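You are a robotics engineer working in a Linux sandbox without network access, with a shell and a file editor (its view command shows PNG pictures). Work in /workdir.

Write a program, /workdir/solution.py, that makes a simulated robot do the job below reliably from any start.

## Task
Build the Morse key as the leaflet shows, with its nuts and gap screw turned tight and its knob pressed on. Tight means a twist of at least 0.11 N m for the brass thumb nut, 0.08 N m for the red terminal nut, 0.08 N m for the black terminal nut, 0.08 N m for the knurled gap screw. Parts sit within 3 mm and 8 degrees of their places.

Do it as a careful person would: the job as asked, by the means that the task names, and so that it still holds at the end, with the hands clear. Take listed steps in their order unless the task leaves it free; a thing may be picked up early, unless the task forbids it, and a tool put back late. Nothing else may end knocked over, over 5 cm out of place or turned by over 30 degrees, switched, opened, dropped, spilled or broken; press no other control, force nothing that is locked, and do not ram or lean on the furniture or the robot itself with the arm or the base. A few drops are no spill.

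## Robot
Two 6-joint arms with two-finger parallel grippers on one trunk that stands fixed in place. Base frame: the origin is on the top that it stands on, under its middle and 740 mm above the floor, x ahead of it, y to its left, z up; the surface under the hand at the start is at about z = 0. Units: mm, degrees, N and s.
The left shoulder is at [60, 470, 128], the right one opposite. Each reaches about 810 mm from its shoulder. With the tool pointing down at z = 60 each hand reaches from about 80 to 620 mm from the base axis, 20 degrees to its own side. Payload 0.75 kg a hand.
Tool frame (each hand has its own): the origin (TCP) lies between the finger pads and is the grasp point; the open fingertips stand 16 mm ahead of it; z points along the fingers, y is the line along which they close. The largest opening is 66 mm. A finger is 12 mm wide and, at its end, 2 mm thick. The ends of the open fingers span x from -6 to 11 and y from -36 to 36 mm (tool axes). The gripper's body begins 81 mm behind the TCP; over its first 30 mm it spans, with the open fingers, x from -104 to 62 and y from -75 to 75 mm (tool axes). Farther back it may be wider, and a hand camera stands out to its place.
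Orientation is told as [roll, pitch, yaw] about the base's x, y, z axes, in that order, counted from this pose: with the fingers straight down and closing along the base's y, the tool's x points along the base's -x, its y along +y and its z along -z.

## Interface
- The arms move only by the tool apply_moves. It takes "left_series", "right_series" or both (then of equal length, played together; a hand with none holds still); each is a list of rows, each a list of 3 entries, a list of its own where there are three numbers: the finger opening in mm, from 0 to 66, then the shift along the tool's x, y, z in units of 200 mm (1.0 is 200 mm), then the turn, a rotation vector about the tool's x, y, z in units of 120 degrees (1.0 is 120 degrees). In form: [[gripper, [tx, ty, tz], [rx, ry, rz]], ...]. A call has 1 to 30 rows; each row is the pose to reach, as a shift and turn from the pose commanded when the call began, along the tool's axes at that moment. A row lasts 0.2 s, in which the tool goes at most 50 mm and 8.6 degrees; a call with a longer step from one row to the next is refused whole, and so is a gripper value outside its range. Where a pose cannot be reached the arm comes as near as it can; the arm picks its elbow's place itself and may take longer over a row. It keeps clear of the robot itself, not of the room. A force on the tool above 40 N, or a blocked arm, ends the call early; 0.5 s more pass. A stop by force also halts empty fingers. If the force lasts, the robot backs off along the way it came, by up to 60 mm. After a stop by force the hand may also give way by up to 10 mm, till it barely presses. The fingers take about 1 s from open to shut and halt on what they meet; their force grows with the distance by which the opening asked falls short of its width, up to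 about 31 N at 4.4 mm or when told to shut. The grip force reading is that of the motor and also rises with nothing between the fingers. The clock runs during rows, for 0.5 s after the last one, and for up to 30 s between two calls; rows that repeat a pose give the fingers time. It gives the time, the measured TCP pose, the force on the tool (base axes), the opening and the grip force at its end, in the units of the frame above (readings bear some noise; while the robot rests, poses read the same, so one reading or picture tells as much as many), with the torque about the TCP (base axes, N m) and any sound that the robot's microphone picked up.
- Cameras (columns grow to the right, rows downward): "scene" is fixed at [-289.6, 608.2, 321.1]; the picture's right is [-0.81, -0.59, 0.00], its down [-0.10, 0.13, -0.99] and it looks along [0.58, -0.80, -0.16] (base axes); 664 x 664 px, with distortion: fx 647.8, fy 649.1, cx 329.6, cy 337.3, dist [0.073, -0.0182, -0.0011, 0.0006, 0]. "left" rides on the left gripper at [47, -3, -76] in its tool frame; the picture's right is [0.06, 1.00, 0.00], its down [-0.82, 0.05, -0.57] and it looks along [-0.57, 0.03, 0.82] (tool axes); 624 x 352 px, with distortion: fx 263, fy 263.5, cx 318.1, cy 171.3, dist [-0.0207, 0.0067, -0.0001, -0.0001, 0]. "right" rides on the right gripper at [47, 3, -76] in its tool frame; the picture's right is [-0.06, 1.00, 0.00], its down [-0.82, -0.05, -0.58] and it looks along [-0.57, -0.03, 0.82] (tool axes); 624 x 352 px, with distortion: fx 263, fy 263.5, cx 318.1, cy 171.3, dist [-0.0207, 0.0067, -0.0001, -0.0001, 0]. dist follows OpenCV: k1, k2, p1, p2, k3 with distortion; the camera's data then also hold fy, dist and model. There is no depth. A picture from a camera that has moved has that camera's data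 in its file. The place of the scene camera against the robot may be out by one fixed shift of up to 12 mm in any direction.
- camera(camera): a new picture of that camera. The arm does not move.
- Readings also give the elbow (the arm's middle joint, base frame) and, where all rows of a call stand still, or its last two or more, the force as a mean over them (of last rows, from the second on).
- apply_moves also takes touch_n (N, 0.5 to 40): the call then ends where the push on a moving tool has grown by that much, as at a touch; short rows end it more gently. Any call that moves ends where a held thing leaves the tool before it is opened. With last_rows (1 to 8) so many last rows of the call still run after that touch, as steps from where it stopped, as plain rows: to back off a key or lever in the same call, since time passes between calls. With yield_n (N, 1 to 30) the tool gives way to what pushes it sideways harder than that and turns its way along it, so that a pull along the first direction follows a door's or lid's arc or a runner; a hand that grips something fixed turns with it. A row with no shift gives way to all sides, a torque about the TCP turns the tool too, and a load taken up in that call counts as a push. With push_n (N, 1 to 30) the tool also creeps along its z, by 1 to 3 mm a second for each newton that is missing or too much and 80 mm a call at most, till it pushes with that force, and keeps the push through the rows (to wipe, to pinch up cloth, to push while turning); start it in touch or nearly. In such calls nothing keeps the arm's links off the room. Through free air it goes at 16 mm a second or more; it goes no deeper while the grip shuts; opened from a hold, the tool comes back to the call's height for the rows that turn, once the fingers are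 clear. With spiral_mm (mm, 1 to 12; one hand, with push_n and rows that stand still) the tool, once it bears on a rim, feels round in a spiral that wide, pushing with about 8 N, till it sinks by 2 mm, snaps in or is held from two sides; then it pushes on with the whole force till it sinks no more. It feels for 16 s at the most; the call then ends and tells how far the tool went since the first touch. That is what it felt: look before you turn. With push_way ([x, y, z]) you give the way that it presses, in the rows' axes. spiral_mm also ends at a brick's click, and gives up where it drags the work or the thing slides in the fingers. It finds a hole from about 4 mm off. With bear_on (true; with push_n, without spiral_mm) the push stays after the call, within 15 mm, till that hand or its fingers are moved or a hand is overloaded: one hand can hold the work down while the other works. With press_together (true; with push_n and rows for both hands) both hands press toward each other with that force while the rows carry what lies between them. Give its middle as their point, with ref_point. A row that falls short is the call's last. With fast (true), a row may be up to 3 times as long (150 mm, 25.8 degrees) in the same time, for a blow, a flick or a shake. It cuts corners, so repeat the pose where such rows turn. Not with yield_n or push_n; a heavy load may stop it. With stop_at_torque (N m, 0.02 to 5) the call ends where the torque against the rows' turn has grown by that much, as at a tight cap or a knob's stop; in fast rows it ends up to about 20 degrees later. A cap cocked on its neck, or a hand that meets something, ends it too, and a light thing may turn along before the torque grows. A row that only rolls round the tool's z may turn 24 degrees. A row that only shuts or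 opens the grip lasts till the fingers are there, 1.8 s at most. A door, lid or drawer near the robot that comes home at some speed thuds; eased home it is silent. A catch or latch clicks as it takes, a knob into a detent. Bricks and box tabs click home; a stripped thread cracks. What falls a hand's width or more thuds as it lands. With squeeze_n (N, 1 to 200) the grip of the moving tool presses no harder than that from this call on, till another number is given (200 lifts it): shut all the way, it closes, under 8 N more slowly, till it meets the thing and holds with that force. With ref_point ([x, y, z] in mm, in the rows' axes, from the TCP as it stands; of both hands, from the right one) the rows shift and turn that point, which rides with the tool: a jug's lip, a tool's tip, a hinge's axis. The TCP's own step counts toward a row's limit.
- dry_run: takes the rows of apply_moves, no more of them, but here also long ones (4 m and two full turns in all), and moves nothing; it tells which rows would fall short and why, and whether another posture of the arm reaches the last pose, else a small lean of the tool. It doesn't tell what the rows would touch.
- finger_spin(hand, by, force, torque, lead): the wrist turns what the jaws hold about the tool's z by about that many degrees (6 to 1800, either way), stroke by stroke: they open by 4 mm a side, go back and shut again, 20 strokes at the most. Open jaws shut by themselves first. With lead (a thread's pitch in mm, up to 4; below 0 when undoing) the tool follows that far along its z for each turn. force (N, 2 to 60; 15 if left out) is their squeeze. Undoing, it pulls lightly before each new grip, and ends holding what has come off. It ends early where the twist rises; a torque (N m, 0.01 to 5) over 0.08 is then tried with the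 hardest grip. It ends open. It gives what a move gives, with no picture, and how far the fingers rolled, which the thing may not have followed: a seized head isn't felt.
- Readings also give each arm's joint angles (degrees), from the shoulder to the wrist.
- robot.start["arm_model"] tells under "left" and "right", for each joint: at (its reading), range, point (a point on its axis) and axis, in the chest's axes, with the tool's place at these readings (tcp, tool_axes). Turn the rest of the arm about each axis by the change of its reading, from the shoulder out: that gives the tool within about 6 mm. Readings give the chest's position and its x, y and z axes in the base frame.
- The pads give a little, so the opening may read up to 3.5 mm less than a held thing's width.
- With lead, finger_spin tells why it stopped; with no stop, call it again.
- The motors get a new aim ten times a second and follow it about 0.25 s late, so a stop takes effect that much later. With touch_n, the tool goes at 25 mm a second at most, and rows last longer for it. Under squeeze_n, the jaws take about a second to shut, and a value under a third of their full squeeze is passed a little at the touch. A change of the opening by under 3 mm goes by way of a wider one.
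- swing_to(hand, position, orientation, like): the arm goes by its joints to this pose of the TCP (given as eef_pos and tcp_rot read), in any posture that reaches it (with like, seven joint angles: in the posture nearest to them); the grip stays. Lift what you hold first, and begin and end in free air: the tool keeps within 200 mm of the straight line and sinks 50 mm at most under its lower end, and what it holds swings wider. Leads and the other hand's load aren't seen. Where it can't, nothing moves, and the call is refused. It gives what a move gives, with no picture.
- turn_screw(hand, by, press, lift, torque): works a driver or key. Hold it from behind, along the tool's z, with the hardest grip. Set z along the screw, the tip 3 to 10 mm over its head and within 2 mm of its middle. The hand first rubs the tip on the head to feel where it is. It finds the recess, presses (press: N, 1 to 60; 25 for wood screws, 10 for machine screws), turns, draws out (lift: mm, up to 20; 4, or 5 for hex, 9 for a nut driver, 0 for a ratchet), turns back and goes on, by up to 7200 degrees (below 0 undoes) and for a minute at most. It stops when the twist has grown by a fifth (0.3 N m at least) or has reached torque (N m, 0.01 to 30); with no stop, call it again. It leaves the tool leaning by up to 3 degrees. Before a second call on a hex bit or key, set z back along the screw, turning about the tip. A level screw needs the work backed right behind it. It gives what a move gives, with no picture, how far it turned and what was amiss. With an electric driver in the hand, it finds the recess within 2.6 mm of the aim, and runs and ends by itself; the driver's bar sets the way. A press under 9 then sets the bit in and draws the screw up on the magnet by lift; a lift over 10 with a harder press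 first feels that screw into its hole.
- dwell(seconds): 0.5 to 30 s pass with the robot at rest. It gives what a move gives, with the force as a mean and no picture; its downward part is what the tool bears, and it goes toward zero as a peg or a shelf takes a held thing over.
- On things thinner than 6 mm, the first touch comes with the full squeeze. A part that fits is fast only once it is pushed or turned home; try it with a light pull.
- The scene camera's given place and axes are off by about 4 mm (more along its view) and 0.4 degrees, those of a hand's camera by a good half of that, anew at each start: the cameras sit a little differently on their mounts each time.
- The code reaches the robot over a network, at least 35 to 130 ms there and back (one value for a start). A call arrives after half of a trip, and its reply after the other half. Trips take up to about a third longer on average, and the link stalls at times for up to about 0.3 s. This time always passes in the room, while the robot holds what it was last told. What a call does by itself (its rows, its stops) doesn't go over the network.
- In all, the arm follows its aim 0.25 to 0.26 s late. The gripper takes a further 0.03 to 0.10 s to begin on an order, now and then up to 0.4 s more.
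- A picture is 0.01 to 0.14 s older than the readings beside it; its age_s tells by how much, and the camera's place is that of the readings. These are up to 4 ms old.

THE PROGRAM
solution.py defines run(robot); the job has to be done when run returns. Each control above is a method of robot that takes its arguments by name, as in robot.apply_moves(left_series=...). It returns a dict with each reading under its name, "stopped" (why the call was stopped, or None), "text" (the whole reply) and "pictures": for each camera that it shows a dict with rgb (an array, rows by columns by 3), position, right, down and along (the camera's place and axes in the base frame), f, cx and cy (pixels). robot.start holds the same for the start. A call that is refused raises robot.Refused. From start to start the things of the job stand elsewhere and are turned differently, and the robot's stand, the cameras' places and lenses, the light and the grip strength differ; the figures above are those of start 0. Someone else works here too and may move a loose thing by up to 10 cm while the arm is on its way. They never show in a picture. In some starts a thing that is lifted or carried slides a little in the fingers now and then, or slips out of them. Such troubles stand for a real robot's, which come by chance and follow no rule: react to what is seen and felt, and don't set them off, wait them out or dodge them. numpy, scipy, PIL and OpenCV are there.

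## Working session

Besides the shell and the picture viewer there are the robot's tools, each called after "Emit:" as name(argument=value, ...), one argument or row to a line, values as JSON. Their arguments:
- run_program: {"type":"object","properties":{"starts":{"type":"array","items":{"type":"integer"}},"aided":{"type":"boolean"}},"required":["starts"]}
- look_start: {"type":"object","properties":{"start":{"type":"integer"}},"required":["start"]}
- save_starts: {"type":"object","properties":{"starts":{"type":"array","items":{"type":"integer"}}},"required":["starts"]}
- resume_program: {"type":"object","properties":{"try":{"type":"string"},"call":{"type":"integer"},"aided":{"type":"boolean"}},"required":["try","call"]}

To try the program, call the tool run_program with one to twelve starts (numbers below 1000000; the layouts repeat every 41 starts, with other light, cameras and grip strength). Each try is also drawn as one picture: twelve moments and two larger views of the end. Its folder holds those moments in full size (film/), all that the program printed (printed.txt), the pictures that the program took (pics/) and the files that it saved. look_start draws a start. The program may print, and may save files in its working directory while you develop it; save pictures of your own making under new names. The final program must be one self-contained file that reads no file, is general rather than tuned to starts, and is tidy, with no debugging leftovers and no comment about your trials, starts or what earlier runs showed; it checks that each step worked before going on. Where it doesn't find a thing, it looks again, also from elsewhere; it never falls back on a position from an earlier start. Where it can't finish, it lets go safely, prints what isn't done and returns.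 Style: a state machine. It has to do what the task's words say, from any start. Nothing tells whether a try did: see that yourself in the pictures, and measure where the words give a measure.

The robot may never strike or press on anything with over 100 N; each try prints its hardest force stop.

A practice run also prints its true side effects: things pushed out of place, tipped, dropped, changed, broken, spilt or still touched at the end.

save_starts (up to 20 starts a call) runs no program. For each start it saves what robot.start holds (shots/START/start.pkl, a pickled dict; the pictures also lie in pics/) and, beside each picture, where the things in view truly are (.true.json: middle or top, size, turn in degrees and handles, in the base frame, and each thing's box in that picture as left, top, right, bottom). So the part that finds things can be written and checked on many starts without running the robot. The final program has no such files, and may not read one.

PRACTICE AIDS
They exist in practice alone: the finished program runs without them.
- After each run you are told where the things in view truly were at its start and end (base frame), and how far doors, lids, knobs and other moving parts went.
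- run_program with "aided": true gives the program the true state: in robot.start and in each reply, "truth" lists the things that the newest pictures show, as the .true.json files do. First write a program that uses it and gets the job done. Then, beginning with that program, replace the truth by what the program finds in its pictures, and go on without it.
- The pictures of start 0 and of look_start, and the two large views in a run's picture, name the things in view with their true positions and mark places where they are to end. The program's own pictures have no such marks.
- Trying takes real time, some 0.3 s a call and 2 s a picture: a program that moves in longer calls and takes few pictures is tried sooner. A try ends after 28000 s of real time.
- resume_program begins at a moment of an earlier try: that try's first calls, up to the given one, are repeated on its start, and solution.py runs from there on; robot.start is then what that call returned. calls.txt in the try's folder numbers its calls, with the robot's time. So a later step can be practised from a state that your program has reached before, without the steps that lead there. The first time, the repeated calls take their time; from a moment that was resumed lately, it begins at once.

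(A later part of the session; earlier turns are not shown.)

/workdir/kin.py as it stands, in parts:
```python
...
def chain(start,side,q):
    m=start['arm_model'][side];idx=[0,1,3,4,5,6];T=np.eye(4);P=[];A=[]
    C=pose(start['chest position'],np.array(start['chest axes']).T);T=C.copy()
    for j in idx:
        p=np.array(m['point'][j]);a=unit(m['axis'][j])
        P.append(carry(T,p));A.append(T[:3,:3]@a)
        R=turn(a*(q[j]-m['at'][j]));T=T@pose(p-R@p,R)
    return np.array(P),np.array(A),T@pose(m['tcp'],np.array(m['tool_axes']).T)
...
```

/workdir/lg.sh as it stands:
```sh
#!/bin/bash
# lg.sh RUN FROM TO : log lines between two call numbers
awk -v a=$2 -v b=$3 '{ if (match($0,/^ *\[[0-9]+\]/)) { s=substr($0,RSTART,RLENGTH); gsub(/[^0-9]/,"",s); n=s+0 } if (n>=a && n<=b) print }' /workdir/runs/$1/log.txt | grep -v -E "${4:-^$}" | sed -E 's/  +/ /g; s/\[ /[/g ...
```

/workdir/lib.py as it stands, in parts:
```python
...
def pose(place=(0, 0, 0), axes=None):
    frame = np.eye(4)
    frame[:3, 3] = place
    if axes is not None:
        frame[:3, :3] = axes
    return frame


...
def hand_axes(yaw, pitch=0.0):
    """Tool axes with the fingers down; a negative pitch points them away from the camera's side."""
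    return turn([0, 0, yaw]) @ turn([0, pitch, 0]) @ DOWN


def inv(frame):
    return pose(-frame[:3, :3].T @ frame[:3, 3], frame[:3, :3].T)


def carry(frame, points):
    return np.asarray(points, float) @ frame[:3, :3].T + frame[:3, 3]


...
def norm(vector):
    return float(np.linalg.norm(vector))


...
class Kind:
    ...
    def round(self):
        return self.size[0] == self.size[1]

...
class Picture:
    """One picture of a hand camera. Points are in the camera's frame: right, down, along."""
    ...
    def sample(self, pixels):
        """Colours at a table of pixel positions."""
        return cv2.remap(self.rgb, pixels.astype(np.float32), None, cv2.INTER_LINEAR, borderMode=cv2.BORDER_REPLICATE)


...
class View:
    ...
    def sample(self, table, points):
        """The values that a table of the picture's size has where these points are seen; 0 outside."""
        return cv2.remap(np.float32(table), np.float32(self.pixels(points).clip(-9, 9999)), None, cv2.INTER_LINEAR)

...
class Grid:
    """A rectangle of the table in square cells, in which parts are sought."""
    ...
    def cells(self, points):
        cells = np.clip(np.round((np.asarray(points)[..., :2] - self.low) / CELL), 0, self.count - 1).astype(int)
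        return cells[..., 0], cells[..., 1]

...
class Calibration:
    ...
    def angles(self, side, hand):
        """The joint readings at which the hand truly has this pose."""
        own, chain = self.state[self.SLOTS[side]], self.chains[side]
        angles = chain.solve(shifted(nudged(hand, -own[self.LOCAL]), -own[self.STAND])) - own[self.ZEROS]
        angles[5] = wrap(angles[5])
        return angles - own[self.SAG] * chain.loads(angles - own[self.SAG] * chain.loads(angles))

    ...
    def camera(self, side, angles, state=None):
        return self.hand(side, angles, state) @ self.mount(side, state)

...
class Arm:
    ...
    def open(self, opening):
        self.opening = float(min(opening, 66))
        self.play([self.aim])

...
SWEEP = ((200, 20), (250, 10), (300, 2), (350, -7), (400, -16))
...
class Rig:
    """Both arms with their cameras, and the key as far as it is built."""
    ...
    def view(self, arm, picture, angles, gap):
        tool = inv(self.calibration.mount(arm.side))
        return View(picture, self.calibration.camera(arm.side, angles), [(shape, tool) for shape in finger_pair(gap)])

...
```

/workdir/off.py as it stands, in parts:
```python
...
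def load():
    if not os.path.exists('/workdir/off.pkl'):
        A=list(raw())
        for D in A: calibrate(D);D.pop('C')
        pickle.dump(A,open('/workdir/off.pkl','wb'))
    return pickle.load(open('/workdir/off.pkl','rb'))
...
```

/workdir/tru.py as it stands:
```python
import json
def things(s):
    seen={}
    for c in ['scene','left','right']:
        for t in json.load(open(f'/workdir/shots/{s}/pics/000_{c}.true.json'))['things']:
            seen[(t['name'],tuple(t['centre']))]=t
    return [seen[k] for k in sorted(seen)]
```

```bash
cd /workdir; ls runs | tail -14; for d in runs/029*; do echo $d; cat $d/sum.txt 2>/dev/null | cut -c1-700; done; cat src/25_models.py
```

```text
028_start15
028_start38
029_start41
029_start42
029_start43
029_start44
029_start51
029_start52
029_start54
029_start57
029_start59
029_start63
029_start67
029_start78
runs/029_start41
sur cal cha ok CON:ok LEV:see gra ins rec see sur cha ok BRI:ok BRA:see gra set ok T BRA:ok T GAP:ok T FIN:ok KNO:ok pre che BLA:ok T RED:see gra set see gra set ok T fin  t=1582 cpu=110 left 0
  117:a move ended early (stopped in row 3 (right ha | 118:it has left the fingers
runs/029_start42
runs/029_start43
sur cal cha ok CON:see see see see gra see see see ok LEV:ok BRI:ok BRA:ok T BRA:ok T GAP:ok T FIN:ok KNO:see gra see ok pre che BLA:ok T RED:see sur cha see sur cha see sur cha see sur cha see sur cha see sur cha  t=1462 cpu=123 left 1
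  65:not at the place where it was seen | 67:not at the place where it was seen | 69:not at the place where it was seen | 81:the fingers didn't close on it | 84:not at the place where it was seen | 601:it is gone | 604:not at the place where it was seen
runs/029_start44
runs/029_start51
sur cal cha see gra see see ok CON:see gra set ok LEV:ok BRI:ok BRA:ok T BRA:see sur cha see sur cha see sur cha see sur cha see sur cha see sur cha  t=726 cpu=106 left 6
  43:it is gone | 46:not at the place where it was seen | 48:not at the place where it was seen
runs/029_start52
sur cal cha ok CON:see ok LEV:ok BRI:ok BRA:ok T BRA:see sur cha see sur cha see sur cha see sur cha see sur cha see sur cha  t=678 cpu=101 left 6
  72:not at the place where it was seen
runs/029_start54
runs/029_start57
sur cal cha ok CON:ok LEV:ok BRI:ok BRA:ok T BRA:see gra rec see sur cha ok T GAP:ok T FIN:ok KNO:ok pre che BLA:see sur cha see see see sur cha see see see see sur cha see see sur cha see see see see sur cha see see see sur cha  t=1324 cpu=117 left 2
  321:a move ended early (stopped in row 7 (right ha | 322:it has left the fingers | 680:not at the place where it was seen | 705:not at the place where it was seen | 707:not at the place where it was seen | 732:not at the place where it was seen | 734:not at the place where it was seen | 736:not at the place where it was seen | 761:not at the place where it was seen | 786:not at the place where it was seen | 788:not at the place where it was seen | 790:not at the place where it was seen | 815:not at the place where it was seen | 817:not at the place where it was seen
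runs/029_start59
runs/029_start63
runs/029_start67
sur cal cha ok CON:see gra set ok LEV:ok BRI:ok BRA:ok T BRA:see gra ins ins che T T T T T T T T T T T T T T T T T T T T T T T T T T T T  t=1132 cpu=87 left 6
  373:it didn't go in | 406:it isn't between the fingers | 419:it isn't between the fingers | 430:it isn't between the fingers | 441:it isn't between the fingers | 451:it isn't between the fingers | 462:it isn't between the fingers | 474:it isn't between the fingers | 485:it isn't between the fingers | 496:it isn't between the fingers | 508:it isn't between the fingers | 519:it isn't between the fingers | 530:it isn't between the fingers | 543:it isn't between the fingers | 559:it isn't between the fingers | 572:it isn't between the fingers | 586:it isn't between the fingers | 596:it isn't between the fingers | 607:it isn't between the fingers | 621:it isn't between the fingers | 633:it isn'
runs/029_start78


def finger_pair(gap):
    """Both fingers in the tool's frame: the two wedges that end in the tips, and all that they hide."""
    def level(xs, ys, z, side):
        return [(x, side * (y + gap / 2), z) for x in xs for y in ys]

    wedges, roots = [], []
    for side in (-1, 1):
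        knee = level((-16.4, 17.9), (3.9, 15.0), -26, side)
        wedges.append(Solid(level((-1.5, 8.3), (-0.2, 1.75), 15.6, side) + knee, FINGER, False))
        roots.append(Solid(knee + level((-20.8, 20.7), (4.5, 19), -38, side), FINGER, False))
        roots.append(Solid(level((-19.8, 19.7), (4.5, 18), -35, side) + level((-22.8, 25.2), (5, 21), -43, side)
                           + level((-26.8, 27.2), (6, 22), -62, side), FINGER, False))
    return Shape(*wedges), Shape(*roots)


def base_shape():
    """The key's base; x runs from the terminals to the contact ring, z up from the board."""
    solids = [block((-100, 100), (-46, 46), (2.9, 22), BLACK, 3.7, 3.5),
              rod(10.5, 22, 23.7, RED, (-84, -32), creases=False),
              rod(4.8, 22, 28.7, BRASS, (-52, 0), sides=16),
              post(3.0, 22, 30.7, BRASS, (24, 0)),
              turned([(9.75, 22), (9.75, 25.9), (8.75, 26.9)], BRASS, (56, 0), creases=False)]
    for side in (-1, 1):
        solids += [block((-28, -4), sorted((9 * side, 36.9 * side)), (22, 47.4), BRASS),
                   post(2.35, 47.4, 67, BRASS, (-16, 28 * side)),
                   rod(6.95, 23.7, 27.5, BRASS, (-84, 32 * side), sides=6, axes=turn([0, 0, 30])),
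                   post(2.5, 27.5, 39.8, BRASS, (-84, 32 * side))]
    return Shape(*solids)


BOARD_TOP, BOARD_RIM = 9.0, 4.0
TRUNK = Shape(rod(52, 0, 55, BLACK), rod(38, 0, 100, BLACK), rod(28, 0, 500, BLACK))
BASE = base_shape()
PLATE = BASE.solids[0]
SPRING = Shape(rod(6.25, 0, 13.6, BLUE, creases=False))
STUD = Shape(rod(6.5, 0, 11, MIRROR, creases=False), rod(2.5, 11, 13, STEEL, sides=12, creases=False),
             mark(6.5, 11, STEEL), mark(6.5, 0, STEEL))
LEVER = Shape(block((-73, 73), (-5.9, 5.9), (0, 9.7), BRASS, 3.5),
              block((-33, -19), (-8.2, 8.2), (0, 9.72), BRASS, creases=False),
              rod(2.5, -17.5, 17.5, STEEL, (-26, 0, 8), sides=12, axes=turn([90, 0, 0]), creases=False),
              post(3.0, 9.7, 26, STEEL, (61, 0)), mark(2.8, 9.7, at=(-62, 0)))
BRIDGE = Shape(block((-38, 38), (-12, 12), (0, 6.5), BRASS, 5), mark(2.9, 6.5, at=(28, 0)), mark(2.9, 6.5, at=(-28, 0)))
THUMB_NUT = Shape(rod(7.1, 0, 3.5, MIRROR, creases=False), rod(9.3, 3.5, 13.5, MIRROR, creases=False),
                  mark(9.3, 13.5, BRASS), mark(3.2, 13.55), mark(9.3, 3.5, BRASS), mark(7.1, 0, BRASS), mark(3.2, -0.05))
GAP_SCREW = Shape(rod(2.5, 0, 18, MIRROR, sides=12, creases=False), rod(4, 18, 21, MIRROR, sides=12, creases=False),
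                  rod(8.6, 21, 31.5, MIRROR, creases=False), mark(8.6, 31.5, STEEL))
DISC = Shape(rod(22, 0, 3.8, BLACK, sides=36, creases=False))
KNOB = Shape(rod(8.8, 0, 15.3, BLACK, creases=False),
             turned([(13.5, 15.3), (14.5, 20.8), (14.5, 21.9), (12, 25.5), (3, 28)], BLACK, creases=False))
KNOB_HEIGHT = KNOB.points[:, 2].max()
BLACK_NUT, RED_NUT = (Shape(turned([(8.95, 0), (8.95, 12.4), (7.4, 16.8)], stuff, creases=False), mark(3.0, 0))
                      for stuff in (BLACK, RED))
```

```bash
cd /workdir; W=170 N=50 ./lg.sh 029_start43 60 100 'base|settle'; echo; W=200 ./lg.sh 029_start41 100 120 'base'; echo;  W=200 ./lg.sh 029_start57 305 325 'base'; grep -m1 -h sightings runs/029_start43/log.txt | cut -c1-900
```

```text
[61] t=89 coil spring: CHECK
 [62] seen s11 q0.68 c [350.2 -86.9 38.4] tilt 1 key [24.1 0.1 22.6] true [349, -84, 38] z0 31.0 tilt 0 yaw -68.0
[62] t=89 coil spring: NEXT
coil spring: done
[62] t=89 contact stud: SEEK
 [65] identify contact stud s1 c [222.9 -119. 15.6] tilt 0 head -0 true [525, -52, 16] z0 9.0 tilt 0 yaw -177.0
 [65] identify contact stud s-1 c [223.2 -103.5 15.6] tilt 0 head -0 true [525, -52, 16] z0 9.0 tilt 0 yaw -177.0
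contact stud: not at the place where it was seen
[65] t=97 contact stud: SEEK
 [67] identify contact stud s2 c [221.6 -23.8 15.1] tilt 90 head -91 true [525, -52, 16] z0 9.0 tilt 0 yaw -177.0
 [67] identify contact stud s0 c [223.6 -60.6 15.7] tilt 0 head -0 true [525, -52, 16] z0 9.0 tilt 0 yaw -177.0
 [67] identify contact stud s-1 c [221.7 -46.6 15.5] tilt 0 head -0 true [525, -52, 16] z0 9.0 tilt 0 yaw -177.0
contact stud: not at the place where it was seen
[67] t=100 contact stud: SEEK
 [69] identify contact stud s2 c [221.2 -115.1 15.5] tilt 90 head 89 true [525, -52, 16] z0 9.0 tilt 0 yaw -177.0
 [69] identify contact stud s-2 c [221.3 -102. 15.4] tilt 90 head 90 true [525, -52, 16] z0 9.0 tilt 0 yaw -177.0
 [69] identify contact stud s1 c [222.6 -55.3 15.6] tilt 0 head 0 true [525, -52, 16] z0 9.0 tilt 0 yaw -177.0
contact stud: not at the place where it was seen
[69] t=103 contact stud: SEEK
 [71] identify contact stud s2 c [220.9 -115.2 15.6] tilt 90 head 89 true [525, -52, 16] z0 9.0 tilt 0 yaw -177.0
 [71] identify contact stud s3 c [223.5 -70.2 15.5] tilt 0 head 0 true [525, -52, 16] z0 9.0 tilt 0 yaw -177.0
 [71] identify gap screw s2 c [221.8 -75.5 24.7] tilt 180 head 116 true [395, -246, 25] z0 9.0 tilt 0 yaw -108.0
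[71] t=106 contact stud: GRASP
 plan right yaw 105 lean 6 grip 6 open 29 cost 2.1 joints [70. 26. 91. -2. 66. -31.] 0.5s
 [73] seen s-2 q0.15 c [223.3 -70.2 15.6] tilt 0 true [525, -52, 16] z0 9.0 tilt 0 yaw -177.0
 [75] seen s-4 q0.12 c [222.7 -70.3 15.6] tilt 0 true [525, -52, 16] z0 9.0 tilt 0 yaw -177.0
 [75] seen s-3 q0.14 c [222.5 -70.7 15.4] tilt 180 true [525, -52, 16] z0 9.0 tilt 0 yaw -177.0
 [80] shut gap 0.1
contact stud: the fingers didn't close on it
[82] t=122 contact stud: SEEK
[82] t=122 contact stud: SEEK
[82] t=122 contact stud: SEEK
 [84] identify contact stud s-8 c [471.2 -122.4 15.6] tilt 0 head -0 true [525, -52, 16] z0 9.0 tilt 0 yaw -177.0
 [84] identify contact stud s-6 c [472.9 -99.6 15.4] tilt 0 head -0 true [525, -52, 16] z0 9.0 tilt 0 yaw -177.0
 [84] identify contact stud s-1 c [502. -114.5 15.7] tilt 0 head -0 true [525, -52, 16] z0 9.0 tilt 0 yaw -177.0
contact stud: not at the place where it was seen
[84] t=125 contact stud: SEEK
 [86] identify contact stud s16 c [526. -56.5 15.7] tilt 0 head -0 true [525, -52, 16] z0 9.0 tilt 0 yaw -177.0
 [86] identify gap screw s-1 c [519. -64.7 25.1] tilt 0 head -0 true [395, -246, 25] z0 9.0 tilt 0 yaw -108.0
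[86] t=129 contact stud: GRASP
 plan right yaw -105 lean 12 grip 12 open 22 cost 1.9 joints [39. 57. 36. 9. 76. 145.] 0.7s
 [88] seen s21 q0.74 c [526. -55.8 15.2] tilt 0 true [525, -52, 16] z0 9.0 tilt 0 yaw -177.0
 [90] seen s12 q0.42 c [525.9 -55.7 15.1] tilt 0 true [525, -52, 16] z0 9.0 tilt 0 yaw -177.0
 [90] seen s13 q0.43 c [525.9 -55.4 14.8] tilt 180 true [525, -52, 16] z0 9.0 tilt 0 yaw -177.0
 [97] shut gap 11.7
 [98] seen s-9 q0.07 c [526.8 -54.7 15.1] tilt 1 true [526, -49, 19] z0 13.0 tilt 0 yaw -172.0
 [98] seen s-2 q0.16 c [526.6 -53.8 15.7] tilt 0 true [526, -49, 19] z0 13.0 tilt 0 yaw -172.0
[99] t=148 contact stud: INSERT

 [101] identify lever s86 c [488.6 -67.5 32.5] tilt 0 head -90 true [484, -64, 32] z0 19.0 tilt 0 yaw -90.0
[101] t=144 lever: GRASP
 plan right yaw -90 lean 6 grip 6 open 29 cost 0.8 joints [41. 53. 43. 6. 81. 134.] 0.1s
 [103] seen s72 q0.58 c [487.7 -67.4 33.4] tilt 1 true [484, -64, 32] z0 19.0 tilt 0 yaw -90.0
 [105] seen s68 q0.52 c [487.7 -67.6 33.4] tilt 1 true [484, -64, 32] z0 19.0 tilt 0 yaw -90.0
 [109] settle x4 miss [-0.2 -0.9 -1.5] F[3 2 3] lead 0.9 r42
 [113] settle x4 miss [-1.3 -0.8 2. ] F[8 6 3] lead -1.7 r42
 [114] shut gap 11.6
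 [115] seen s47 q0.43 c [488.9 -68.5 33.3] tilt 0 true [485, -64, 32] z0 19.0 tilt 0 yaw -90.0
 [115] seen s47 q0.42 c [488.9 -68.5 33.2] tilt 0 true [485, -64, 32] z0 19.0 tilt 0 yaw -90.0
[116] t=166 lever: INSERT
lever: a move ended early (stopped in row 3 (right hand): the held thing left the tool; the commanded pose is now the measured one)
[117] t=167 lever: RECOVER
 [118] shut gap 0.0
lever: it has left the fingers

[305] t=489 brass thumb nut: CHECK
 [306] seen s9 q0.19 c [318.4 -43.9 69.8] tilt 0 key [-16.3 -28.9 54. ] true [321, -44, 70] z0 63.0 tilt 0 yaw 30.0
 lever q0.47 n529 [9.8 -0.1 36.3] [0.2 0.2 0.2]
[306] t=489 brass thumb nut: NEXT
brass thumb nut: done
[306] t=489 brass thumb nut: SEEK
 [308] identify brass thumb nut s16 c [243.5 -178.5 15.4] tilt 0 head -0 true [247, -179, 16] z0 9.0 tilt 0 yaw -162.0
[308] t=492 brass thumb nut: GRASP
 plan right yaw -0 lean 0 grip 0 open 35 cost 0.0 joints [59. 10. 118. -2. 50. 59.] 0.5s
 [310] seen s21 q0.41 c [243.6 -178.9 15.1] tilt 0 true [247, -179, 16] z0 9.0 tilt 0 yaw -162.0
 [312] seen s23 q0.39 c [243.8 -178.9 15.2] tilt 0 true [247, -179, 16] z0 9.0 tilt 0 yaw -162.0
 [312] seen s6 q0.21 c [244.6 -179. 16.1] tilt 179 true [247, -179, 16] z0 9.0 tilt 0 yaw -162.0
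 [316] settle x4 miss [0.8 1.4 2.2] F[-1 -2 3] lead -2.6 r118
 [318] settle x2 miss [-0.1 -0.7 -0.3] F[0 0 2] lead -2.5 r118
 [319] shut gap 17.0
 [320] seen s10 q0.26 c [243.8 -179.8 15.2] tilt 0 true [247, -180, 16] z0 9.0 tilt 0 yaw -158.0
 [320] seen s3 q0.24 c [241.5 -179.2 19.9] tilt 16 true [247, -180, 16] z0 9.0 tilt 0 yaw -158.0
brass thumb nut: a move ended early (stopped in row 7 (right hand): the held thing left the tool; the commanded pose is now the measured one)
[321] t=513 brass thumb nut: RECOVER
 [322] shut gap 0.0
brass thumb nut: it has left the fingers
[325] t=520 brass thumb nut: SEEK
[325] t=520 brass thumb nut: SURVEY
  sightings {'coil spri': [(0.78, 368, 180), (0.39, 410, 264)], 'contact s': [(0.38, 222, -118), (0.37, 222, -22)], 'lever': [(0.63, 486, -66), (0.2, 574, -216)], 'bridge': [(0.85, 420, 122), (0.16, 216, 100)], 'brass thu': [(0.84, 346, 126), (0.8, 216, 124)], 'gap screw': [(0.79, 398, -250), (0.4, 222, -336)], 'finger di': [(0.92, 446, -244), (0.21, 144, 488)], 'knob': [(0.8, 308, -324), (0.15, 420, -490)], 'black ter': [(0.71, 488, -174), (0.17, 420, -496)], 'red termi': [(0.15, 168, 334)]}
```

```bash
cd /workdir; cat src/30_sight.py src/35_fit.py | grep -v '^$'
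```

```text
# ------------------------------------------------------------------ seeing
class Picture:
    """One picture of a hand camera. Points are in the camera's frame: right, down, along."""
    def __init__(self, shot, balance=(1.0, 1.0, 1.0)):
        self.rgb = cv2.GaussianBlur(shot["rgb"].astype(np.float32), (0, 0), 0.6) * np.float32(balance)
        self.focus = np.array([shot["f"], shot.get("fy", shot["f"])])
        self.centre = np.array([shot["cx"], shot["cy"]])
        self.dist = np.array(shot.get("dist", np.zeros(5)), float)
        self.size = np.array(self.rgb.shape[1::-1])
    @cached_property
    def shows(self):
        """For each pixel and stuff, from 0 to 1: the chance that it shows that stuff."""
        like = np.exp(likeness(self.rgb))
        like[..., BLACK] += like[..., FINGER]
        like[..., FINGER] = like[..., BLACK]
        return like / (like[..., :FINGER].sum(axis=2, keepdims=True) + 0.3)
    @cached_property
    def contrast(self):
        """For each pixel: how much redder and how much yellower it is than the colours around it."""
        around = cv2.medianBlur(np.uint8(self.rgb.clip(0, 255)), 41).astype(np.float32)
        return (tone(self.rgb) - tone(around))[..., 1:]
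    @cached_property
    def odd(self):
        """For each pixel, from 0 to 1: how much a dull colour differs from the colours around it."""
        differs = np.linalg.norm(self.contrast, axis=2)
        return np.clip(differs / 0.018 - 0.3, 0, 1) * (1 - self.shows[..., [BRASS, RED, WOOD]].sum(axis=2))
    @cached_property
    def bluish(self):
        """For each pixel, from 0 to 1: how surely it lies on a bluish thing, or within a ring of it."""
        bluer = np.clip(-self.contrast[..., 1] / 0.03 - 0.4, 0, 1) * np.clip(0.8 - tone(self.rgb)[..., 2] / 0.025, 0, 1)
        return cv2.morphologyEx(bluer, cv2.MORPH_CLOSE, cv2.getStructuringElement(cv2.MORPH_ELLIPSE, (11, 11)))
    def distort(self, flat):
        k1, k2, p1, p2, k3 = self.dist
        x, y = flat[..., 0], flat[..., 1]
        rr = np.minimum(x * x + y * y, 4.0)
        gain = 1 + rr * (k1 + rr * (k2 + rr * k3))
        return np.stack([x * gain + 2 * p1 * x * y + p2 * (rr + 2 * x * x),
                         y * gain + 2 * p2 * x * y + p1 * (rr + 2 * y * y)], axis=-1)
    def pixels(self, points):
        points = np.asarray(points, float)
        return self.distort(points[..., :2] / np.maximum(points[..., 2:], 1.0)) * self.focus + self.centre
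    def rays(self, pixels):
        goal = (np.asarray(pixels, float) - self.centre) / self.focus
        flat = goal.copy()
        for _ in range(3):
            flat += goal - self.distort(flat)
        return np.concatenate([flat, np.ones_like(flat[..., :1])], axis=-1)
    def holds(self, pixels, margin=3):
        return np.all((pixels >= margin) & (pixels <= self.size - 1 - margin), axis=-1)
    def silhouette(self, bodies, grow=0, without=None):
        """The pixels that these (shape, pose) pairs cover."""
        mask = np.zeros(self.rgb.shape[:2], np.uint8)
        for shape, at in bodies:
            for solid in shape.solids:
                points = carry(at, solid.points)
                if solid is not without and points[:, 2].max() > 20:
                    cv2.fillConvexPoly(mask, cv2.convexHull(np.int32(16 * self.pixels(points).clip(-4000, 4000))), 1, shift=4)
        return cv2.dilate(mask, np.ones((2 * grow + 1, 2 * grow + 1))) > 0
    def sample(self, pixels):
        """Colours at a table of pixel positions."""
        return cv2.remap(self.rgb, pixels.astype(np.float32), None, cv2.INTER_LINEAR, borderMode=cv2.BORDER_REPLICATE)
def tone(rgb):
    """Log brightness, red over green and yellow over blue."""
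    total = rgb.sum(axis=-1) + 20.0
    red, green, blue = rgb[..., 0], rgb[..., 1], rgb[..., 2]
    return np.stack([np.log(total), (red - green) / total, ((red + green) / 2 - blue) / total], axis=-1)
def likeness(rgb):
    """For each colour, the log likelihood that it shows each stuff (last axis)."""
    tones = tone(rgb)
    result = np.full(rgb.shape[:-1] + (MIRROR + 1,), 0.02, np.float32)
    for stuff, share, middle, spread in PALETTE:
        distance = np.square((tones - np.float32(middle)) / np.float32(spread)).sum(axis=-1)
        result[..., stuff] += share / np.prod(spread) / 15.7 * (1 + distance / 8) ** -5.5
    return np.log(result)
def cast(rays, bodies):
    """For rays from the camera: the depth and number of the first piece that each meets among (shape, pose) pairs."""
    normals = np.vstack([s.planes[:, :3] @ at[:3, :3].T for s, at in bodies])
    offsets = np.concatenate([s.planes[:, 3] - s.planes[:, :3] @ at[:3, :3].T @ at[:3, 3] for s, at in bodies])
    counts = np.concatenate([s.counts for s, _ in bodies])
    firsts = np.cumsum(counts) - counts
    slope = rays.astype(np.float32) @ normals.T.astype(np.float32)
    slope[slope == 0] = 1e-9
    depth = -offsets.astype(np.float32) / slope
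    enter = np.maximum.reduceat(np.where(slope < 0, depth, 0), firsts, axis=1)
    leave = np.minimum.reduceat(np.where(slope > 0, depth, 1e9), firsts, axis=1)
    enter[enter >= leave] = 1e9
    piece = enter.argmin(axis=1)
    return enter[np.arange(len(rays)), piece], piece
class Outline:
    """Points along the visible edges of a shape, with their outward normals and the stuffs on both sides."""
    def __init__(self, picture, shape, at, others, step=3.0):
        corners = carry(at, shape.points)
        spots = picture.pixels(corners)
        first, last = shape.ends.T
        facing = np.einsum("esk,ek->es", shape.sides, inv(at)[:3, 3] - shape.points[first]) > 0
        rim = facing[:, 0] != facing[:, 1]
        edges = np.flatnonzero((rim | (facing[:, 0] & shape.sharp)) & (np.maximum(corners[first, 2], corners[last, 2]) > 30))
        span = np.minimum(np.linalg.norm(spots[first[edges]] - spots[last[edges]], axis=1), 900)
        counts = np.ceil(span / step).astype(int) * (span > 0.3)
        edge = np.repeat(edges, counts)
        share = (np.arange(len(edge)) - np.repeat(np.cumsum(counts) - counts, counts) + 0.5) / np.repeat(counts, counts)
        weight = np.repeat(span / np.maximum(counts, 1), counts) / step
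        way = corners[last[edge]] - corners[first[edge]]
        seen = corners[first[edge]] + share[:, None] * way
        pixels = picture.pixels(seen)
        keep = picture.holds(pixels) & (seen[:, 2] > 30)
        edge, share, weight, way, seen, pixels = (v[keep] for v in (edge, share, weight, way, seen, pixels))
        normal = unit(picture.pixels(seen + 0.1 * unit(way)) - pixels)[:, ::-1] * [1, -1]
        inward = picture.pixels(seen + 0.1 * unit(carry(at, shape.middles)[shape.owner[edge]] - seen)) - pixels
        normal *= -np.sign(np.sum(normal * inward, axis=1, keepdims=True))
        bodies = [(shape, at)] + list(others)
        stuffs = np.concatenate([s.stuff for s, _ in bodies])
        depth, piece = cast(picture.rays(np.vstack([pixels - 0.7 * normal, pixels + 2.0 * normal])), bodies)
        stuff = np.where(depth < 1e8, stuffs[piece], -1).reshape(2, -1)
        depth, piece = depth.reshape(2, -1), piece.reshape(2, -1)
        slack = 1.5 + 0.025 * seen[:, 2]
        keep = (piece[0] == shape.owner[edge]) & (depth[1] > seen[:, 2] - slack)
        keep &= ~rim[edge] | (stuff[0] != stuff[1]) | (depth[1] > seen[:, 2] + 2 * slack)
        self.points = carry(inv(at), seen[keep])
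        self.edge, self.share, self.weight = edge[keep], share[keep], weight[keep]
        self.pixels, self.normal = pixels[keep], normal[keep]
        self.inner, self.outer = stuff[0, keep], np.where(stuff[1] == MIRROR, -1, stuff[1])[keep]
        self.faint = (self.inner == self.outer) | np.isin(self.inner, (HOLE, MIRROR)) | ((self.inner == BLACK) & (self.outer == FINGER))
    def __len__(self):
        return len(self.points)
    def search(self, picture, reach):
        """Move along each normal to the edge that fits best; gives its distance (pixels) and how good it is."""
        steps = np.arange(-reach - 3, reach + 4)
        strip = picture.sample(self.pixels[:, None] + steps[None, :, None] * self.normal[:, None])
        rows = np.arange(len(self))
        change = np.linalg.norm(strip[:, 2:] - strip[:, :-2], axis=2)
        level = np.sqrt(np.linalg.norm(strip[:, 2:] + strip[:, :-2], axis=2) + 30)
        middle, before, after = change[:, 2:-2], change[:, 1:-3], change[:, 3:-1]
        strength = (change / level)[:, 2:-2]
        like = likeness(strip)
        inner = like[rows, :, self.inner]
        rivals = np.where(np.arange(MIRROR + 1) == self.inner[:, None, None], -9, like)[:, :, :FINGER].max(axis=2)
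        outer = np.where((self.outer >= 0)[:, None], like[rows, :, self.outer], rivals)
        vote = np.tanh((inner - outer) / 3)
        inside, outside = (vote[:, :-6] + vote[:, 1:-5]) / 2, (vote[:, 5:-1] + vote[:, 6:]) / 2
        match = np.clip((inside - outside) / 1.5, 0.0, 1.0)
        own = np.tanh(np.clip(inner - like.max(axis=2) + 4, 0, 4) / 2)
        own[self.inner == MIRROR] = 0.8
        match = np.where(self.faint[:, None], 0.5 * own[:, 5:-1], match)
        worth = strength ** 2 / (strength ** 2 + 0.5) * match * ((middle >= before) & (middle > after))
        best = np.argmax(worth * np.exp(-0.5 * (steps[3:-3] / (0.7 * reach)) ** 2), axis=1)
        low, top, high = before[rows, best], middle[rows, best], after[rows, best]
        fine = np.clip((high - low) / (2 * np.maximum(2 * top - low - high, 1e-3)), -0.5, 0.5)
        return steps[3:-3][best] + fine, worth[rows, best]
class Fit:
    """The pose of a shape in a picture, found by drawing its outline to the edges, starting from an uncertain guess."""
    FLOOR = spread_of([0.08, 0.08, 0.25, 0.08, 0.08, 0.05])
    def __init__(self, picture, shape, guess, spread, others=(), used=None):
        self.picture, self.shape, self.others, self.used = picture, shape, others, used
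        self.at, self.spread, self.quality, self.length, self.score = guess, spread, 0.0, 0.0, -99.0
        self.information, self.pull = np.zeros((6, 6)), np.zeros(6)
        outline = Outline(picture, shape, guess, others, 4.0)
        if len(outline) < 6:
            return
        slope = self.slopes(outline)
        doubt = 2.5 * np.sqrt(np.percentile(np.sum(slope @ spread * slope, axis=1), 80))
        if doubt > 7:
            self.slide(outline, int(min(doubt, 48)))
        for reach in (12, 8, 5, 3, 3) if doubt > 16 else (7, 5, 3, 3) if doubt > 4 else (4, 3, 3):
            self.refine(guess, spread, reach)
    def slopes(self, outline):
        """How far each point of the outline moves along its normal as the pose changes."""
        points = carry(self.at, outline.points)
        normal = outline.normal * self.picture.focus
        shift = np.column_stack([normal / points[:, 2:], -np.sum(normal * points[:, :2], axis=1) / points[:, 2] ** 2])
        return np.hstack([shift, np.radians(np.cross(points - self.at[:3, 3], shift))])
    def slide(self, outline, reach):
        """Shift the whole outline across the picture to where its inside has the right colours and its outside has not."""
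        keep = ~outline.faint
        if not keep.any():
            return
        steps = np.arange(-reach, reach + 1, 1 + reach // 20)
        shifts = np.stack(np.meshgrid(steps, steps), axis=-1).reshape(-1, 2)
        weight = outline.weight[keep] * np.where(outline.inner[keep] == BLACK, 1, 2)
        score = -0.02 * weight.sum() * np.sum(np.square(shifts / reach), axis=1)
        for side in (-2, 2):
            spots = np.round(outline.pixels[keep] + side * outline.normal[keep]).astype(int) + shifts[:, None]
            spots = np.clip(spots, 0, self.picture.size - 1)
            score -= side * self.picture.shows[spots[..., 1], spots[..., 0], outline.inner[keep]] @ weight
        middle = outline.pixels.mean(axis=0)
        rays = unit(self.picture.rays([middle, middle + shifts[score.argmax()]]))
        moved = pose(axes=swing(*rays)) @ self.at
        slope = self.slopes(outline)
        gain = np.linalg.solve(slope.T @ slope / len(slope) + np.linalg.inv(self.spread), slope.T @ slope / len(slope))
        self.at = nudged(self.at, gain @ offset(self.at, moved))
    def refine(self, guess, spread, reach):
        outline = Outline(self.picture, self.shape, self.at, self.others, 2.5)
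        if len(outline) < 6:
            self.quality = 0.0
            return
        distance, worth = outline.search(self.picture, reach)
        share = outline.weight * (1.0 if self.used is None else self.used(outline.points))
        edges = outline.pixels + outline.normal * distance[:, None]
        prior = np.linalg.inv(spread)
        for _ in range(5):
            miss = np.sum((self.picture.pixels(carry(self.at, outline.points)) - edges) * outline.normal, axis=1)
            weight = worth * share / (1 + (3 * miss / reach) ** 2) ** 2
            slope = self.slopes(outline)
            information = slope.T @ (slope * weight[:, None])
            step = -np.linalg.solve(information + prior, slope.T @ (weight * miss) + prior @ offset(guess, self.at))
            self.at = nudged(self.at, step)
        damping = np.linalg.inv(np.eye(6) + information @ turned_spread(self.FLOOR, swing(UP, unit(self.at[:3, 3]))))
        self.information = damping @ information
        self.pull = damping @ (-slope.T @ (weight * miss) - information @ step)
        self.spread = np.linalg.inv(self.information + prior)
        self.outline, self.length = outline, 2.5 * share.sum()
        self.quality = weight.sum() / max(share.sum(), 1e-6)
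        self.score = np.where(outline.faint, 2 * (weight - 0.06 * share), weight - 0.3 * share).sum()
class View:
    """A picture with the true pose of its camera and the fingers that stand in it. Poses are in the robot's frame."""
    def __init__(self, picture, camera, fingers):
        self.picture, self.camera, self.fingers = picture, camera, fingers
    def framed(self, bodies):
        return [(shape, inv(self.camera) @ at) for shape, at in bodies]
    def fit(self, shape, guess, spread, others=()):
        back = inv(self.camera)
        fit = Fit(self.picture, shape, back @ guess, turned_spread(spread, back), self.fingers + self.framed(others))
        fit.place, fit.doubt = self.camera @ fit.at, turned_spread(fit.spread, self.camera)
        return fit
    def pixels(self, points):
        return self.picture.pixels(carry(inv(self.camera), points))
    def sample(self, table, points):
        """The values that a table of the picture's size has where these points are seen; 0 outside."""
        return cv2.remap(np.float32(table), np.float32(self.pixels(points).clip(-9, 9999)), None, cv2.INTER_LINEAR)
    def cover(self, bodies, grow=0, without=None):
        return self.picture.silhouette(self.framed(bodies), grow, without)
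    @cached_property
    def clear(self):
        """The pixels that the gripper leaves free."""
        clear = ~self.picture.silhouette(self.fingers, 5)
        clear[int(0.85 * len(clear)):] = False
        return clear
```

```bash
cd /workdir; cat t6.py | head -30; cat rep.py; cat viz.py | head -30; cat src/10_geom.py | grep -v '^$' | grep -E '^def |"""' 
```

```text
"planner on all layouts"
from off import *
import tru,time,sys
from multiprocessing import Pool
A=load();D=A[0];KEY=level_pose((349,-60,9),-90)
class R: start=D['start'];Refused=Exception
rig=Rig(R);rig.calibration.place_key(KEY);V=[view(v) for v in D['views'] if v['tag']=='survey'];C=Chart(V)
def one(s):
    T=[t for t in tru.things(s) if any(k in t['name'] for k in KN) and 'morse' not in t['name']];rig.built={};out=f'{s}:'
    for st in STEPS:
        C.clutter[:]=0;c=[t for t in T if KO[kind(t)] is st.kind]
        if c:
            t=c[0];T.remove(t)
            for o in T+[dict(centre=[345,-212],size=[18,18])]: C.clutter[np.all(np.abs(C.places-o['centre'][:2])<np.array(o['size'][1::-1])/2,axis=2)]=1
            C.raise_bodies(rig.known()+[(TRUNK,np.eye(4))]);PL=Planner(rig.arms,C);K=st.kind
            W=pose(axes=turn([0,0,t['yaw']+(90 if 0<t['tilt']<135 else 0)])@turn([0,t['tilt'],0]));W[:3,3]=t['centre']-W[:3,2]*np.ptp(K.shape.points[:,2])/2
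            if not t['tilt']: W[2,3]=t['foot_top_z'][0]
            if K.round or s==0:
                t0=time.time();arm,g,op=PL.picking(Part(K,W,None),rig.seat(st),KEY)
                if arm is None: out+=f' {kind(t)}:NONE'
                else:
                    h=W@g;d=PL.worth_seating(arm,K,rig.seat(st),KEY,g);c1=PL.strain(arm,h,op,True);c2=PL.seating(arm,K,rig.seat(st),KEY,g)[0]
                    if not d: at=PL.setting_down(arm,K,g);c2=PL.strain(arm,at@g,K.width+17,True)
                    if not d or c1+c2>2.5 or s==0: out+=f" {kind(t)}{tuple(int(v) for v in t['centre'][:2])}".replace(', ',',')+f"{'t%d'%t['tilt'] if t['tilt'] else ''}:{arm.side[0]}{lean_of(h):.0f}{'n' if op<K.width+12 else ''}/{c1:.1f}"+(f">{c2:.1f}" if d else f">down{angle_between(at[:3,2],UP):.0f},{lean_of(at@g):.0f}/{c2:.1f}")+(f'[{time.time()-t0:.0f}s]' if s==0 else '')
        rig.built[st]=inv(KEY)@rig.seat(st)
    return out
for o in Pool(2).imap(one,eval(sys.argv[1])): print(o,flush=True)
"replay the first survey + calibration of logged runs; cached as compact views"
from off import *
import io,contextlib,tru
class Fake:
    class Refused(Exception): pass
    def __init__(s,L): s.L=L;s.start=L[0][2];s.i=0
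    def nxt(s): return next(i for i in range(s.i+1,len(s.L)) if s.L[i][0]=='camera')
    def camera(s,**k): s.i=s.nxt();return s.L[s.i][2]
    def apply_moves(s,**k): r=dict(s.L[s.nxt()-1][2]);r['stopped']=None;r['text']='';return r
    swing_to=apply_moves
def survey(run):
    f=f'/workdir/runs/{run}/sv.pkl'
    if not os.path.exists(f):
        b=Builder(Fake(pickle.load(open(f'/workdir/runs/{run}/log.pkl','rb'))));s=State.SURVEY
        while s is not State.CHART: s=b.advance(s)
        shots=[r for n,k,r in b.rig.arm.robot.L[:40] if n=='camera'][:10]
        V=[dict(shot=r['pictures'][a.side],bal=a.balance,cam=v.camera,gap=g,tool=v.fingers[0][1]) for r,(a,p,q,g),v in zip(shots,b.shots,b.views())]
        pickle.dump((V,b.rig.key),open(f,'wb'))
    return pickle.load(open(f,'rb'))
def surveys(old=True):
    if old:
        for D in load(): yield D['n'],[v for v in D['views'] if v['tag']=='survey'],level_pose((349,-60,9),-90)
    for f in sorted(glob.glob('/workdir/runs/0*/log.txt')):
        run=f.split('/')[-2]
        if int(run[:3])>=28 and open(f).readline().startswith('[0]'): yield (int(run.split('start')[1]),*survey(run))
def truths(n,key):
    "true centres, carried into the frame that the program uses"
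    M=key@inv(level_pose((349,-60,9),-90))
    return [(KO[kind(t)],carry(M,t['centre'])) for t in tru.things(n%41) if any(k in t['name'] for k in KO) and 'morse' not in t['name']]
import cv2,pickle,numpy as np
def pics(run): return [e for e in pickle.load(open(f'/workdir/runs/{run}/log.pkl','rb')) if e['kind']=='pic']
def sheet(ims,cols=2,name='a',fx=1,labels=None):
    ims=[np.ascontiguousarray(i) for i in ims]
    if fx!=1: ims=[cv2.resize(i,None,fx=fx,fy=fx,interpolation=cv2.INTER_CUBIC if fx>1 else cv2.INTER_AREA) for i in ims]
    else: ims=[i.copy() for i in ims]
    if labels is not None:
        for i,l in zip(ims,labels): cv2.putText(i,str(l),(4,14),0,.5,(255,255,0),1,cv2.LINE_AA)
    h=max(i.shape[0] for i in ims);w=max(i.shape[1] for i in ims)
    ims=[np.pad(i,((0,h-i.shape[0]),(0,w-i.shape[1]),(0,0))) for i in ims]
    while len(ims)%cols: ims.append(ims[0]*0)
    cv2.imwrite(f'/workdir/pics/{name}.png',np.vstack([np.hstack(ims[i:i+cols]) for i in range(0,len(ims),cols)])[...,::-1])
def turn(vector):
    """The rotation matrix of a rotation vector in degrees."""
def turn_vector(matrix):
def pose(place=(0, 0, 0), axes=None):
def level_pose(place, yaw=0.0):
def hand_axes(yaw, pitch=0.0):
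    """Tool axes with the fingers down; a negative pitch points them away from the camera's side."""
def inv(frame):
def carry(frame, points):
def unit(vector):
def norm(vector):
def wrap(angle, period=360.0):
def heading(vector):
def angle_between(a, b):
def swing(a, b):
    """The smallest rotation that takes direction a to direction b."""
def offset(a, b):
    """The shift (mm) and turn (degrees) from pose a to pose b, in the axes both are given in."""
def nudged(frame, change):
def shifted(frame, shift):
def between(a, b, share):
def spread_of(sigmas, axes=np.eye(3)):
    """The covariance of a pose whose three shifts and three turns are uncertain along the given axes."""
def turned_spread(spread, axes):
```

```bash
cd /workdir; export OMP_NUM_THREADS=1 OPENBLAS_NUM_THREADS=1; cat off.py; cat > cov.py <<'E'
"coverage of sweep stations"
from lib import *
import pickle,sys
class R: start=pickle.load(open('shots/0/start.pkl','rb'));Refused=Exception
rig=Rig(R);G=Grid((-60,-600),(700,600));np.set_printoptions(precision=0,suppress=True)
def cover(arm,hand):
    q=arm.calibration.angles(arm.side,hand);v=rig.view(arm,Picture(R.start['pictures'][arm.side]),q,66)
    P=np.dstack([G.places,np.full(G.count,12,np.float32)]);d=np.linalg.norm(P-v.camera[:3,3],axis=2)
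    s=v.sample(v.clear,P)*(carry(inv(v.camera),P)[...,2]>10)
    # trunk occlusion
    c=v.camera[:2,3];w=G.places-c;t=np.clip(-(w@c)/np.square(w).sum(2),0,1);s*=np.linalg.norm(c+t[...,None]*w,axis=2)>45
    return s*(300/d)**2,q,arm.chain.room(q)
def show(sets):
    ims=[]
    for st in sets:
        tot=0
        for arm in rig.arms:
            sg=np.sign(arm.chain.shoulder[1])
            for x,y,z,yaw,pitch in st:
                c,q,room=cover(arm,pose((x,y*sg,z),hand_axes(-yaw*sg,pitch)));tot=np.maximum(tot,c)
                if sg<0: print((x,y,z,yaw,pitch),q,round(room))
        im=cv2.applyColorMap(np.uint8(tot.clip(0,1.2)/1.2*255),cv2.COLORMAP_JET)
        for p in [(58,75),(59,-139),(66,-259),(171,-196)]: cv2.circle(im,tuple(int(v) for v in G.cells(np.array(p)))[::-1],4,(255,255,255),1)
        cv2.circle(im,tuple(int(v) for v in G.cells(np.array((0,0))))[::-1],26,(255,255,255),1)
        cv2.rectangle(im,tuple(int(v) for v in G.cells(np.array((214,-354))))[::-1],tuple(int(v) for v in G.cells(np.array((534,226))))[::-1],(255,255,255),1)
        ims.append(im[::-1,::-1]);print()
    cv2.imwrite('pics/a.png',np.hstack(ims))
old=[(x,190,230,0,p) for x,p in SWEEP]
show([old,eval(sys.argv[1])])
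E
python3 cov.py "old+[(150,300,200,80,8),(150,180,200,90,8),(230,330,200,160,10)]"
```

```text
"offline data: calibrated views"
from lib import *
import pickle,glob,viz,os
np.set_printoptions(precision=2,suppress=True,linewidth=170)
KN=dict(stud='STUD',spring='SPRING',thumb='THUMB_NUT',gap='GAP_SCREW',knob='KNOB',red='RED_NUT',black='BLACK_NUT',disc='DISC',lever='LEVER',bridge='BRIDGE')
def kind(t): return [k for k in KN if k in t['name']][0]
def raw():
    for f in sorted(glob.glob('/workdir/runs/02[56]_*/data.pkl'),key=lambda f:int(f.split('start')[1].split('/')[0])):
        D=pickle.load(open(f,'rb'));D['n']=int(f.split('start')[1].split('/')[0]);yield D
def green(rgb):
    c=rgb[::3,::3].reshape(-1,3).astype(float);t=tone(c)
    return c[(t[:,1]<-.05)&(t[:,1]>-.17)&(t[:,0]>5.0)&(np.abs(t[:,2]-.04)<.06)]
def calibrate(D):
    st=D['start'];ch={k:Chain(st,k) for k in('left','right')}
    C=Calibration(ch,{k:inv(read_tool(st,k))@read_camera(st['pictures'][k]) for k in ch});C.place_key(level_pose((349,-60,9),-90));C.spread[C.KEY,C.KEY]*=1e-4
    for k in ch:
        V=[v for v in D['views'] if v['side']==k];bal=np.array([84,110,90])/np.median(np.vstack([green(v['shot']['rgb']) for v in V if v['tag']=='survey']),0);last=None
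        for v in [v for v in V if v['tag']=='base']+[v for v in V if v['tag']!='base']:
            v['bal']=bal;P=Picture(v['shot'],bal);q=v['angles'];C.fade(k,0 if last is None else np.abs(q-last).sum());last=q
            w,ro=finger_pair(v['gap']);pr=lambda x:inv(C.mount(k,x));at,S=C.expect(k,pr)
            if v['tag']=='base':
                f=Fit(P,w,at,S,[(ro,at)],lambda p:p[:,2]>-22)
                if f.quality>.35: C.learn(k,pr,f);at=pr(C.state)
            pr=lambda x:inv(C.camera(k,q,x))@C.key(x);b,S=C.expect(k,pr);f=Fit(P,BASE,b,S,[(w,at),(ro,at)]);v['bq']=(f.quality,f.length)
            if f.quality>.35 and f.length>200: C.learn(k,pr,f)
            v['cam']=C.camera(k,q);v['tool']=at
    D['C']=C
def load():
    if not os.path.exists('/workdir/off.pkl'):
        A=list(raw())
        for D in A: calibrate(D);D.pop('C')
        pickle.dump(A,open('/workdir/off.pkl','wb'))
    return pickle.load(open('/workdir/off.pkl','rb'))
def crop(P,cam,c,mm=24,n=100,outs=(),lines=()):
    p=carry(inv(cam),c);u=P.pixels(p);r=mm*263/p[2];s=n/2/r;M=np.array([[s,0,n/2-s*u[0]],[0,s,n/2-s*u[1]]])
    im=np.clip(cv2.warpAffine(P.rgb,M,(n,n),flags=cv2.INTER_CUBIC),0,255).astype(np.uint8)
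    for o in outs:
        for q in o.pixels: 
            x,y=np.round(M@[*q,1]).astype(int)
            if 0<=x<n and 0<=y<n: im[y,x]=(255,0,255)
    return im
def view(v): return View(Picture(v['shot'],v['bal']),v['cam'],[(s,v['tool']) for s in finger_pair(v['gap'])])
COL=np.array([(0,160,0),(220,210,160),(40,40,40),(255,170,0),(255,0,0),(255,255,255),(60,110,255),(150,80,40)],float)
def classes(P): s=P.shows[...,:8];return np.uint8((s@COL+(1-s.sum(2,keepdims=True))*np.array([255,0,255])).clip(0,255))
KO=dict(stud=stud,spring=spring,thumb=thumb_nut,gap=gap_screw,knob=knob,red=red_nut,black=black_nut,disc=disc,lever=lever,bridge=bridge)
(200, 190, 230, 0, 20) [ 53.  -2.  94.  16. 100.  54.] 26
(250, 190, 230, 0, 10) [51. -0. 90.  8. 96. 52.] 30
(300, 190, 230, 0, 2) [49.  3. 86.  2. 92. 49.] 34
(350, 190, 230, 0, -7) [47.  5. 84. -5. 86. 47.] 38
(400, 190, 230, 0, -16) [ 45.   8.  81. -11.  80.  45.] 41

(200, 190, 230, 0, 20) [ 53.  -2.  94.  16. 100.  54.] 26
(250, 190, 230, 0, 10) [51. -0. 90.  8. 96. 52.] 30
(300, 190, 230, 0, 2) [49.  3. 86.  2. 92. 49.] 34
(350, 190, 230, 0, -7) [47.  5. 84. -5. 86. 47.] 38
(400, 190, 230, 0, -16) [ 45.   8.  81. -11.  80.  45.] 41
(150, 300, 200, 80, 8) [ 64. -26. 121.  -2.  93. -16.] 7
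(150, 180, 200, 90, 8) [ 74.  -5. 102.  -2.  91. -16.] 28
(230, 330, 200, 160, 10) [  48.  -29.  123.   -9.   82. -111.] 4
```

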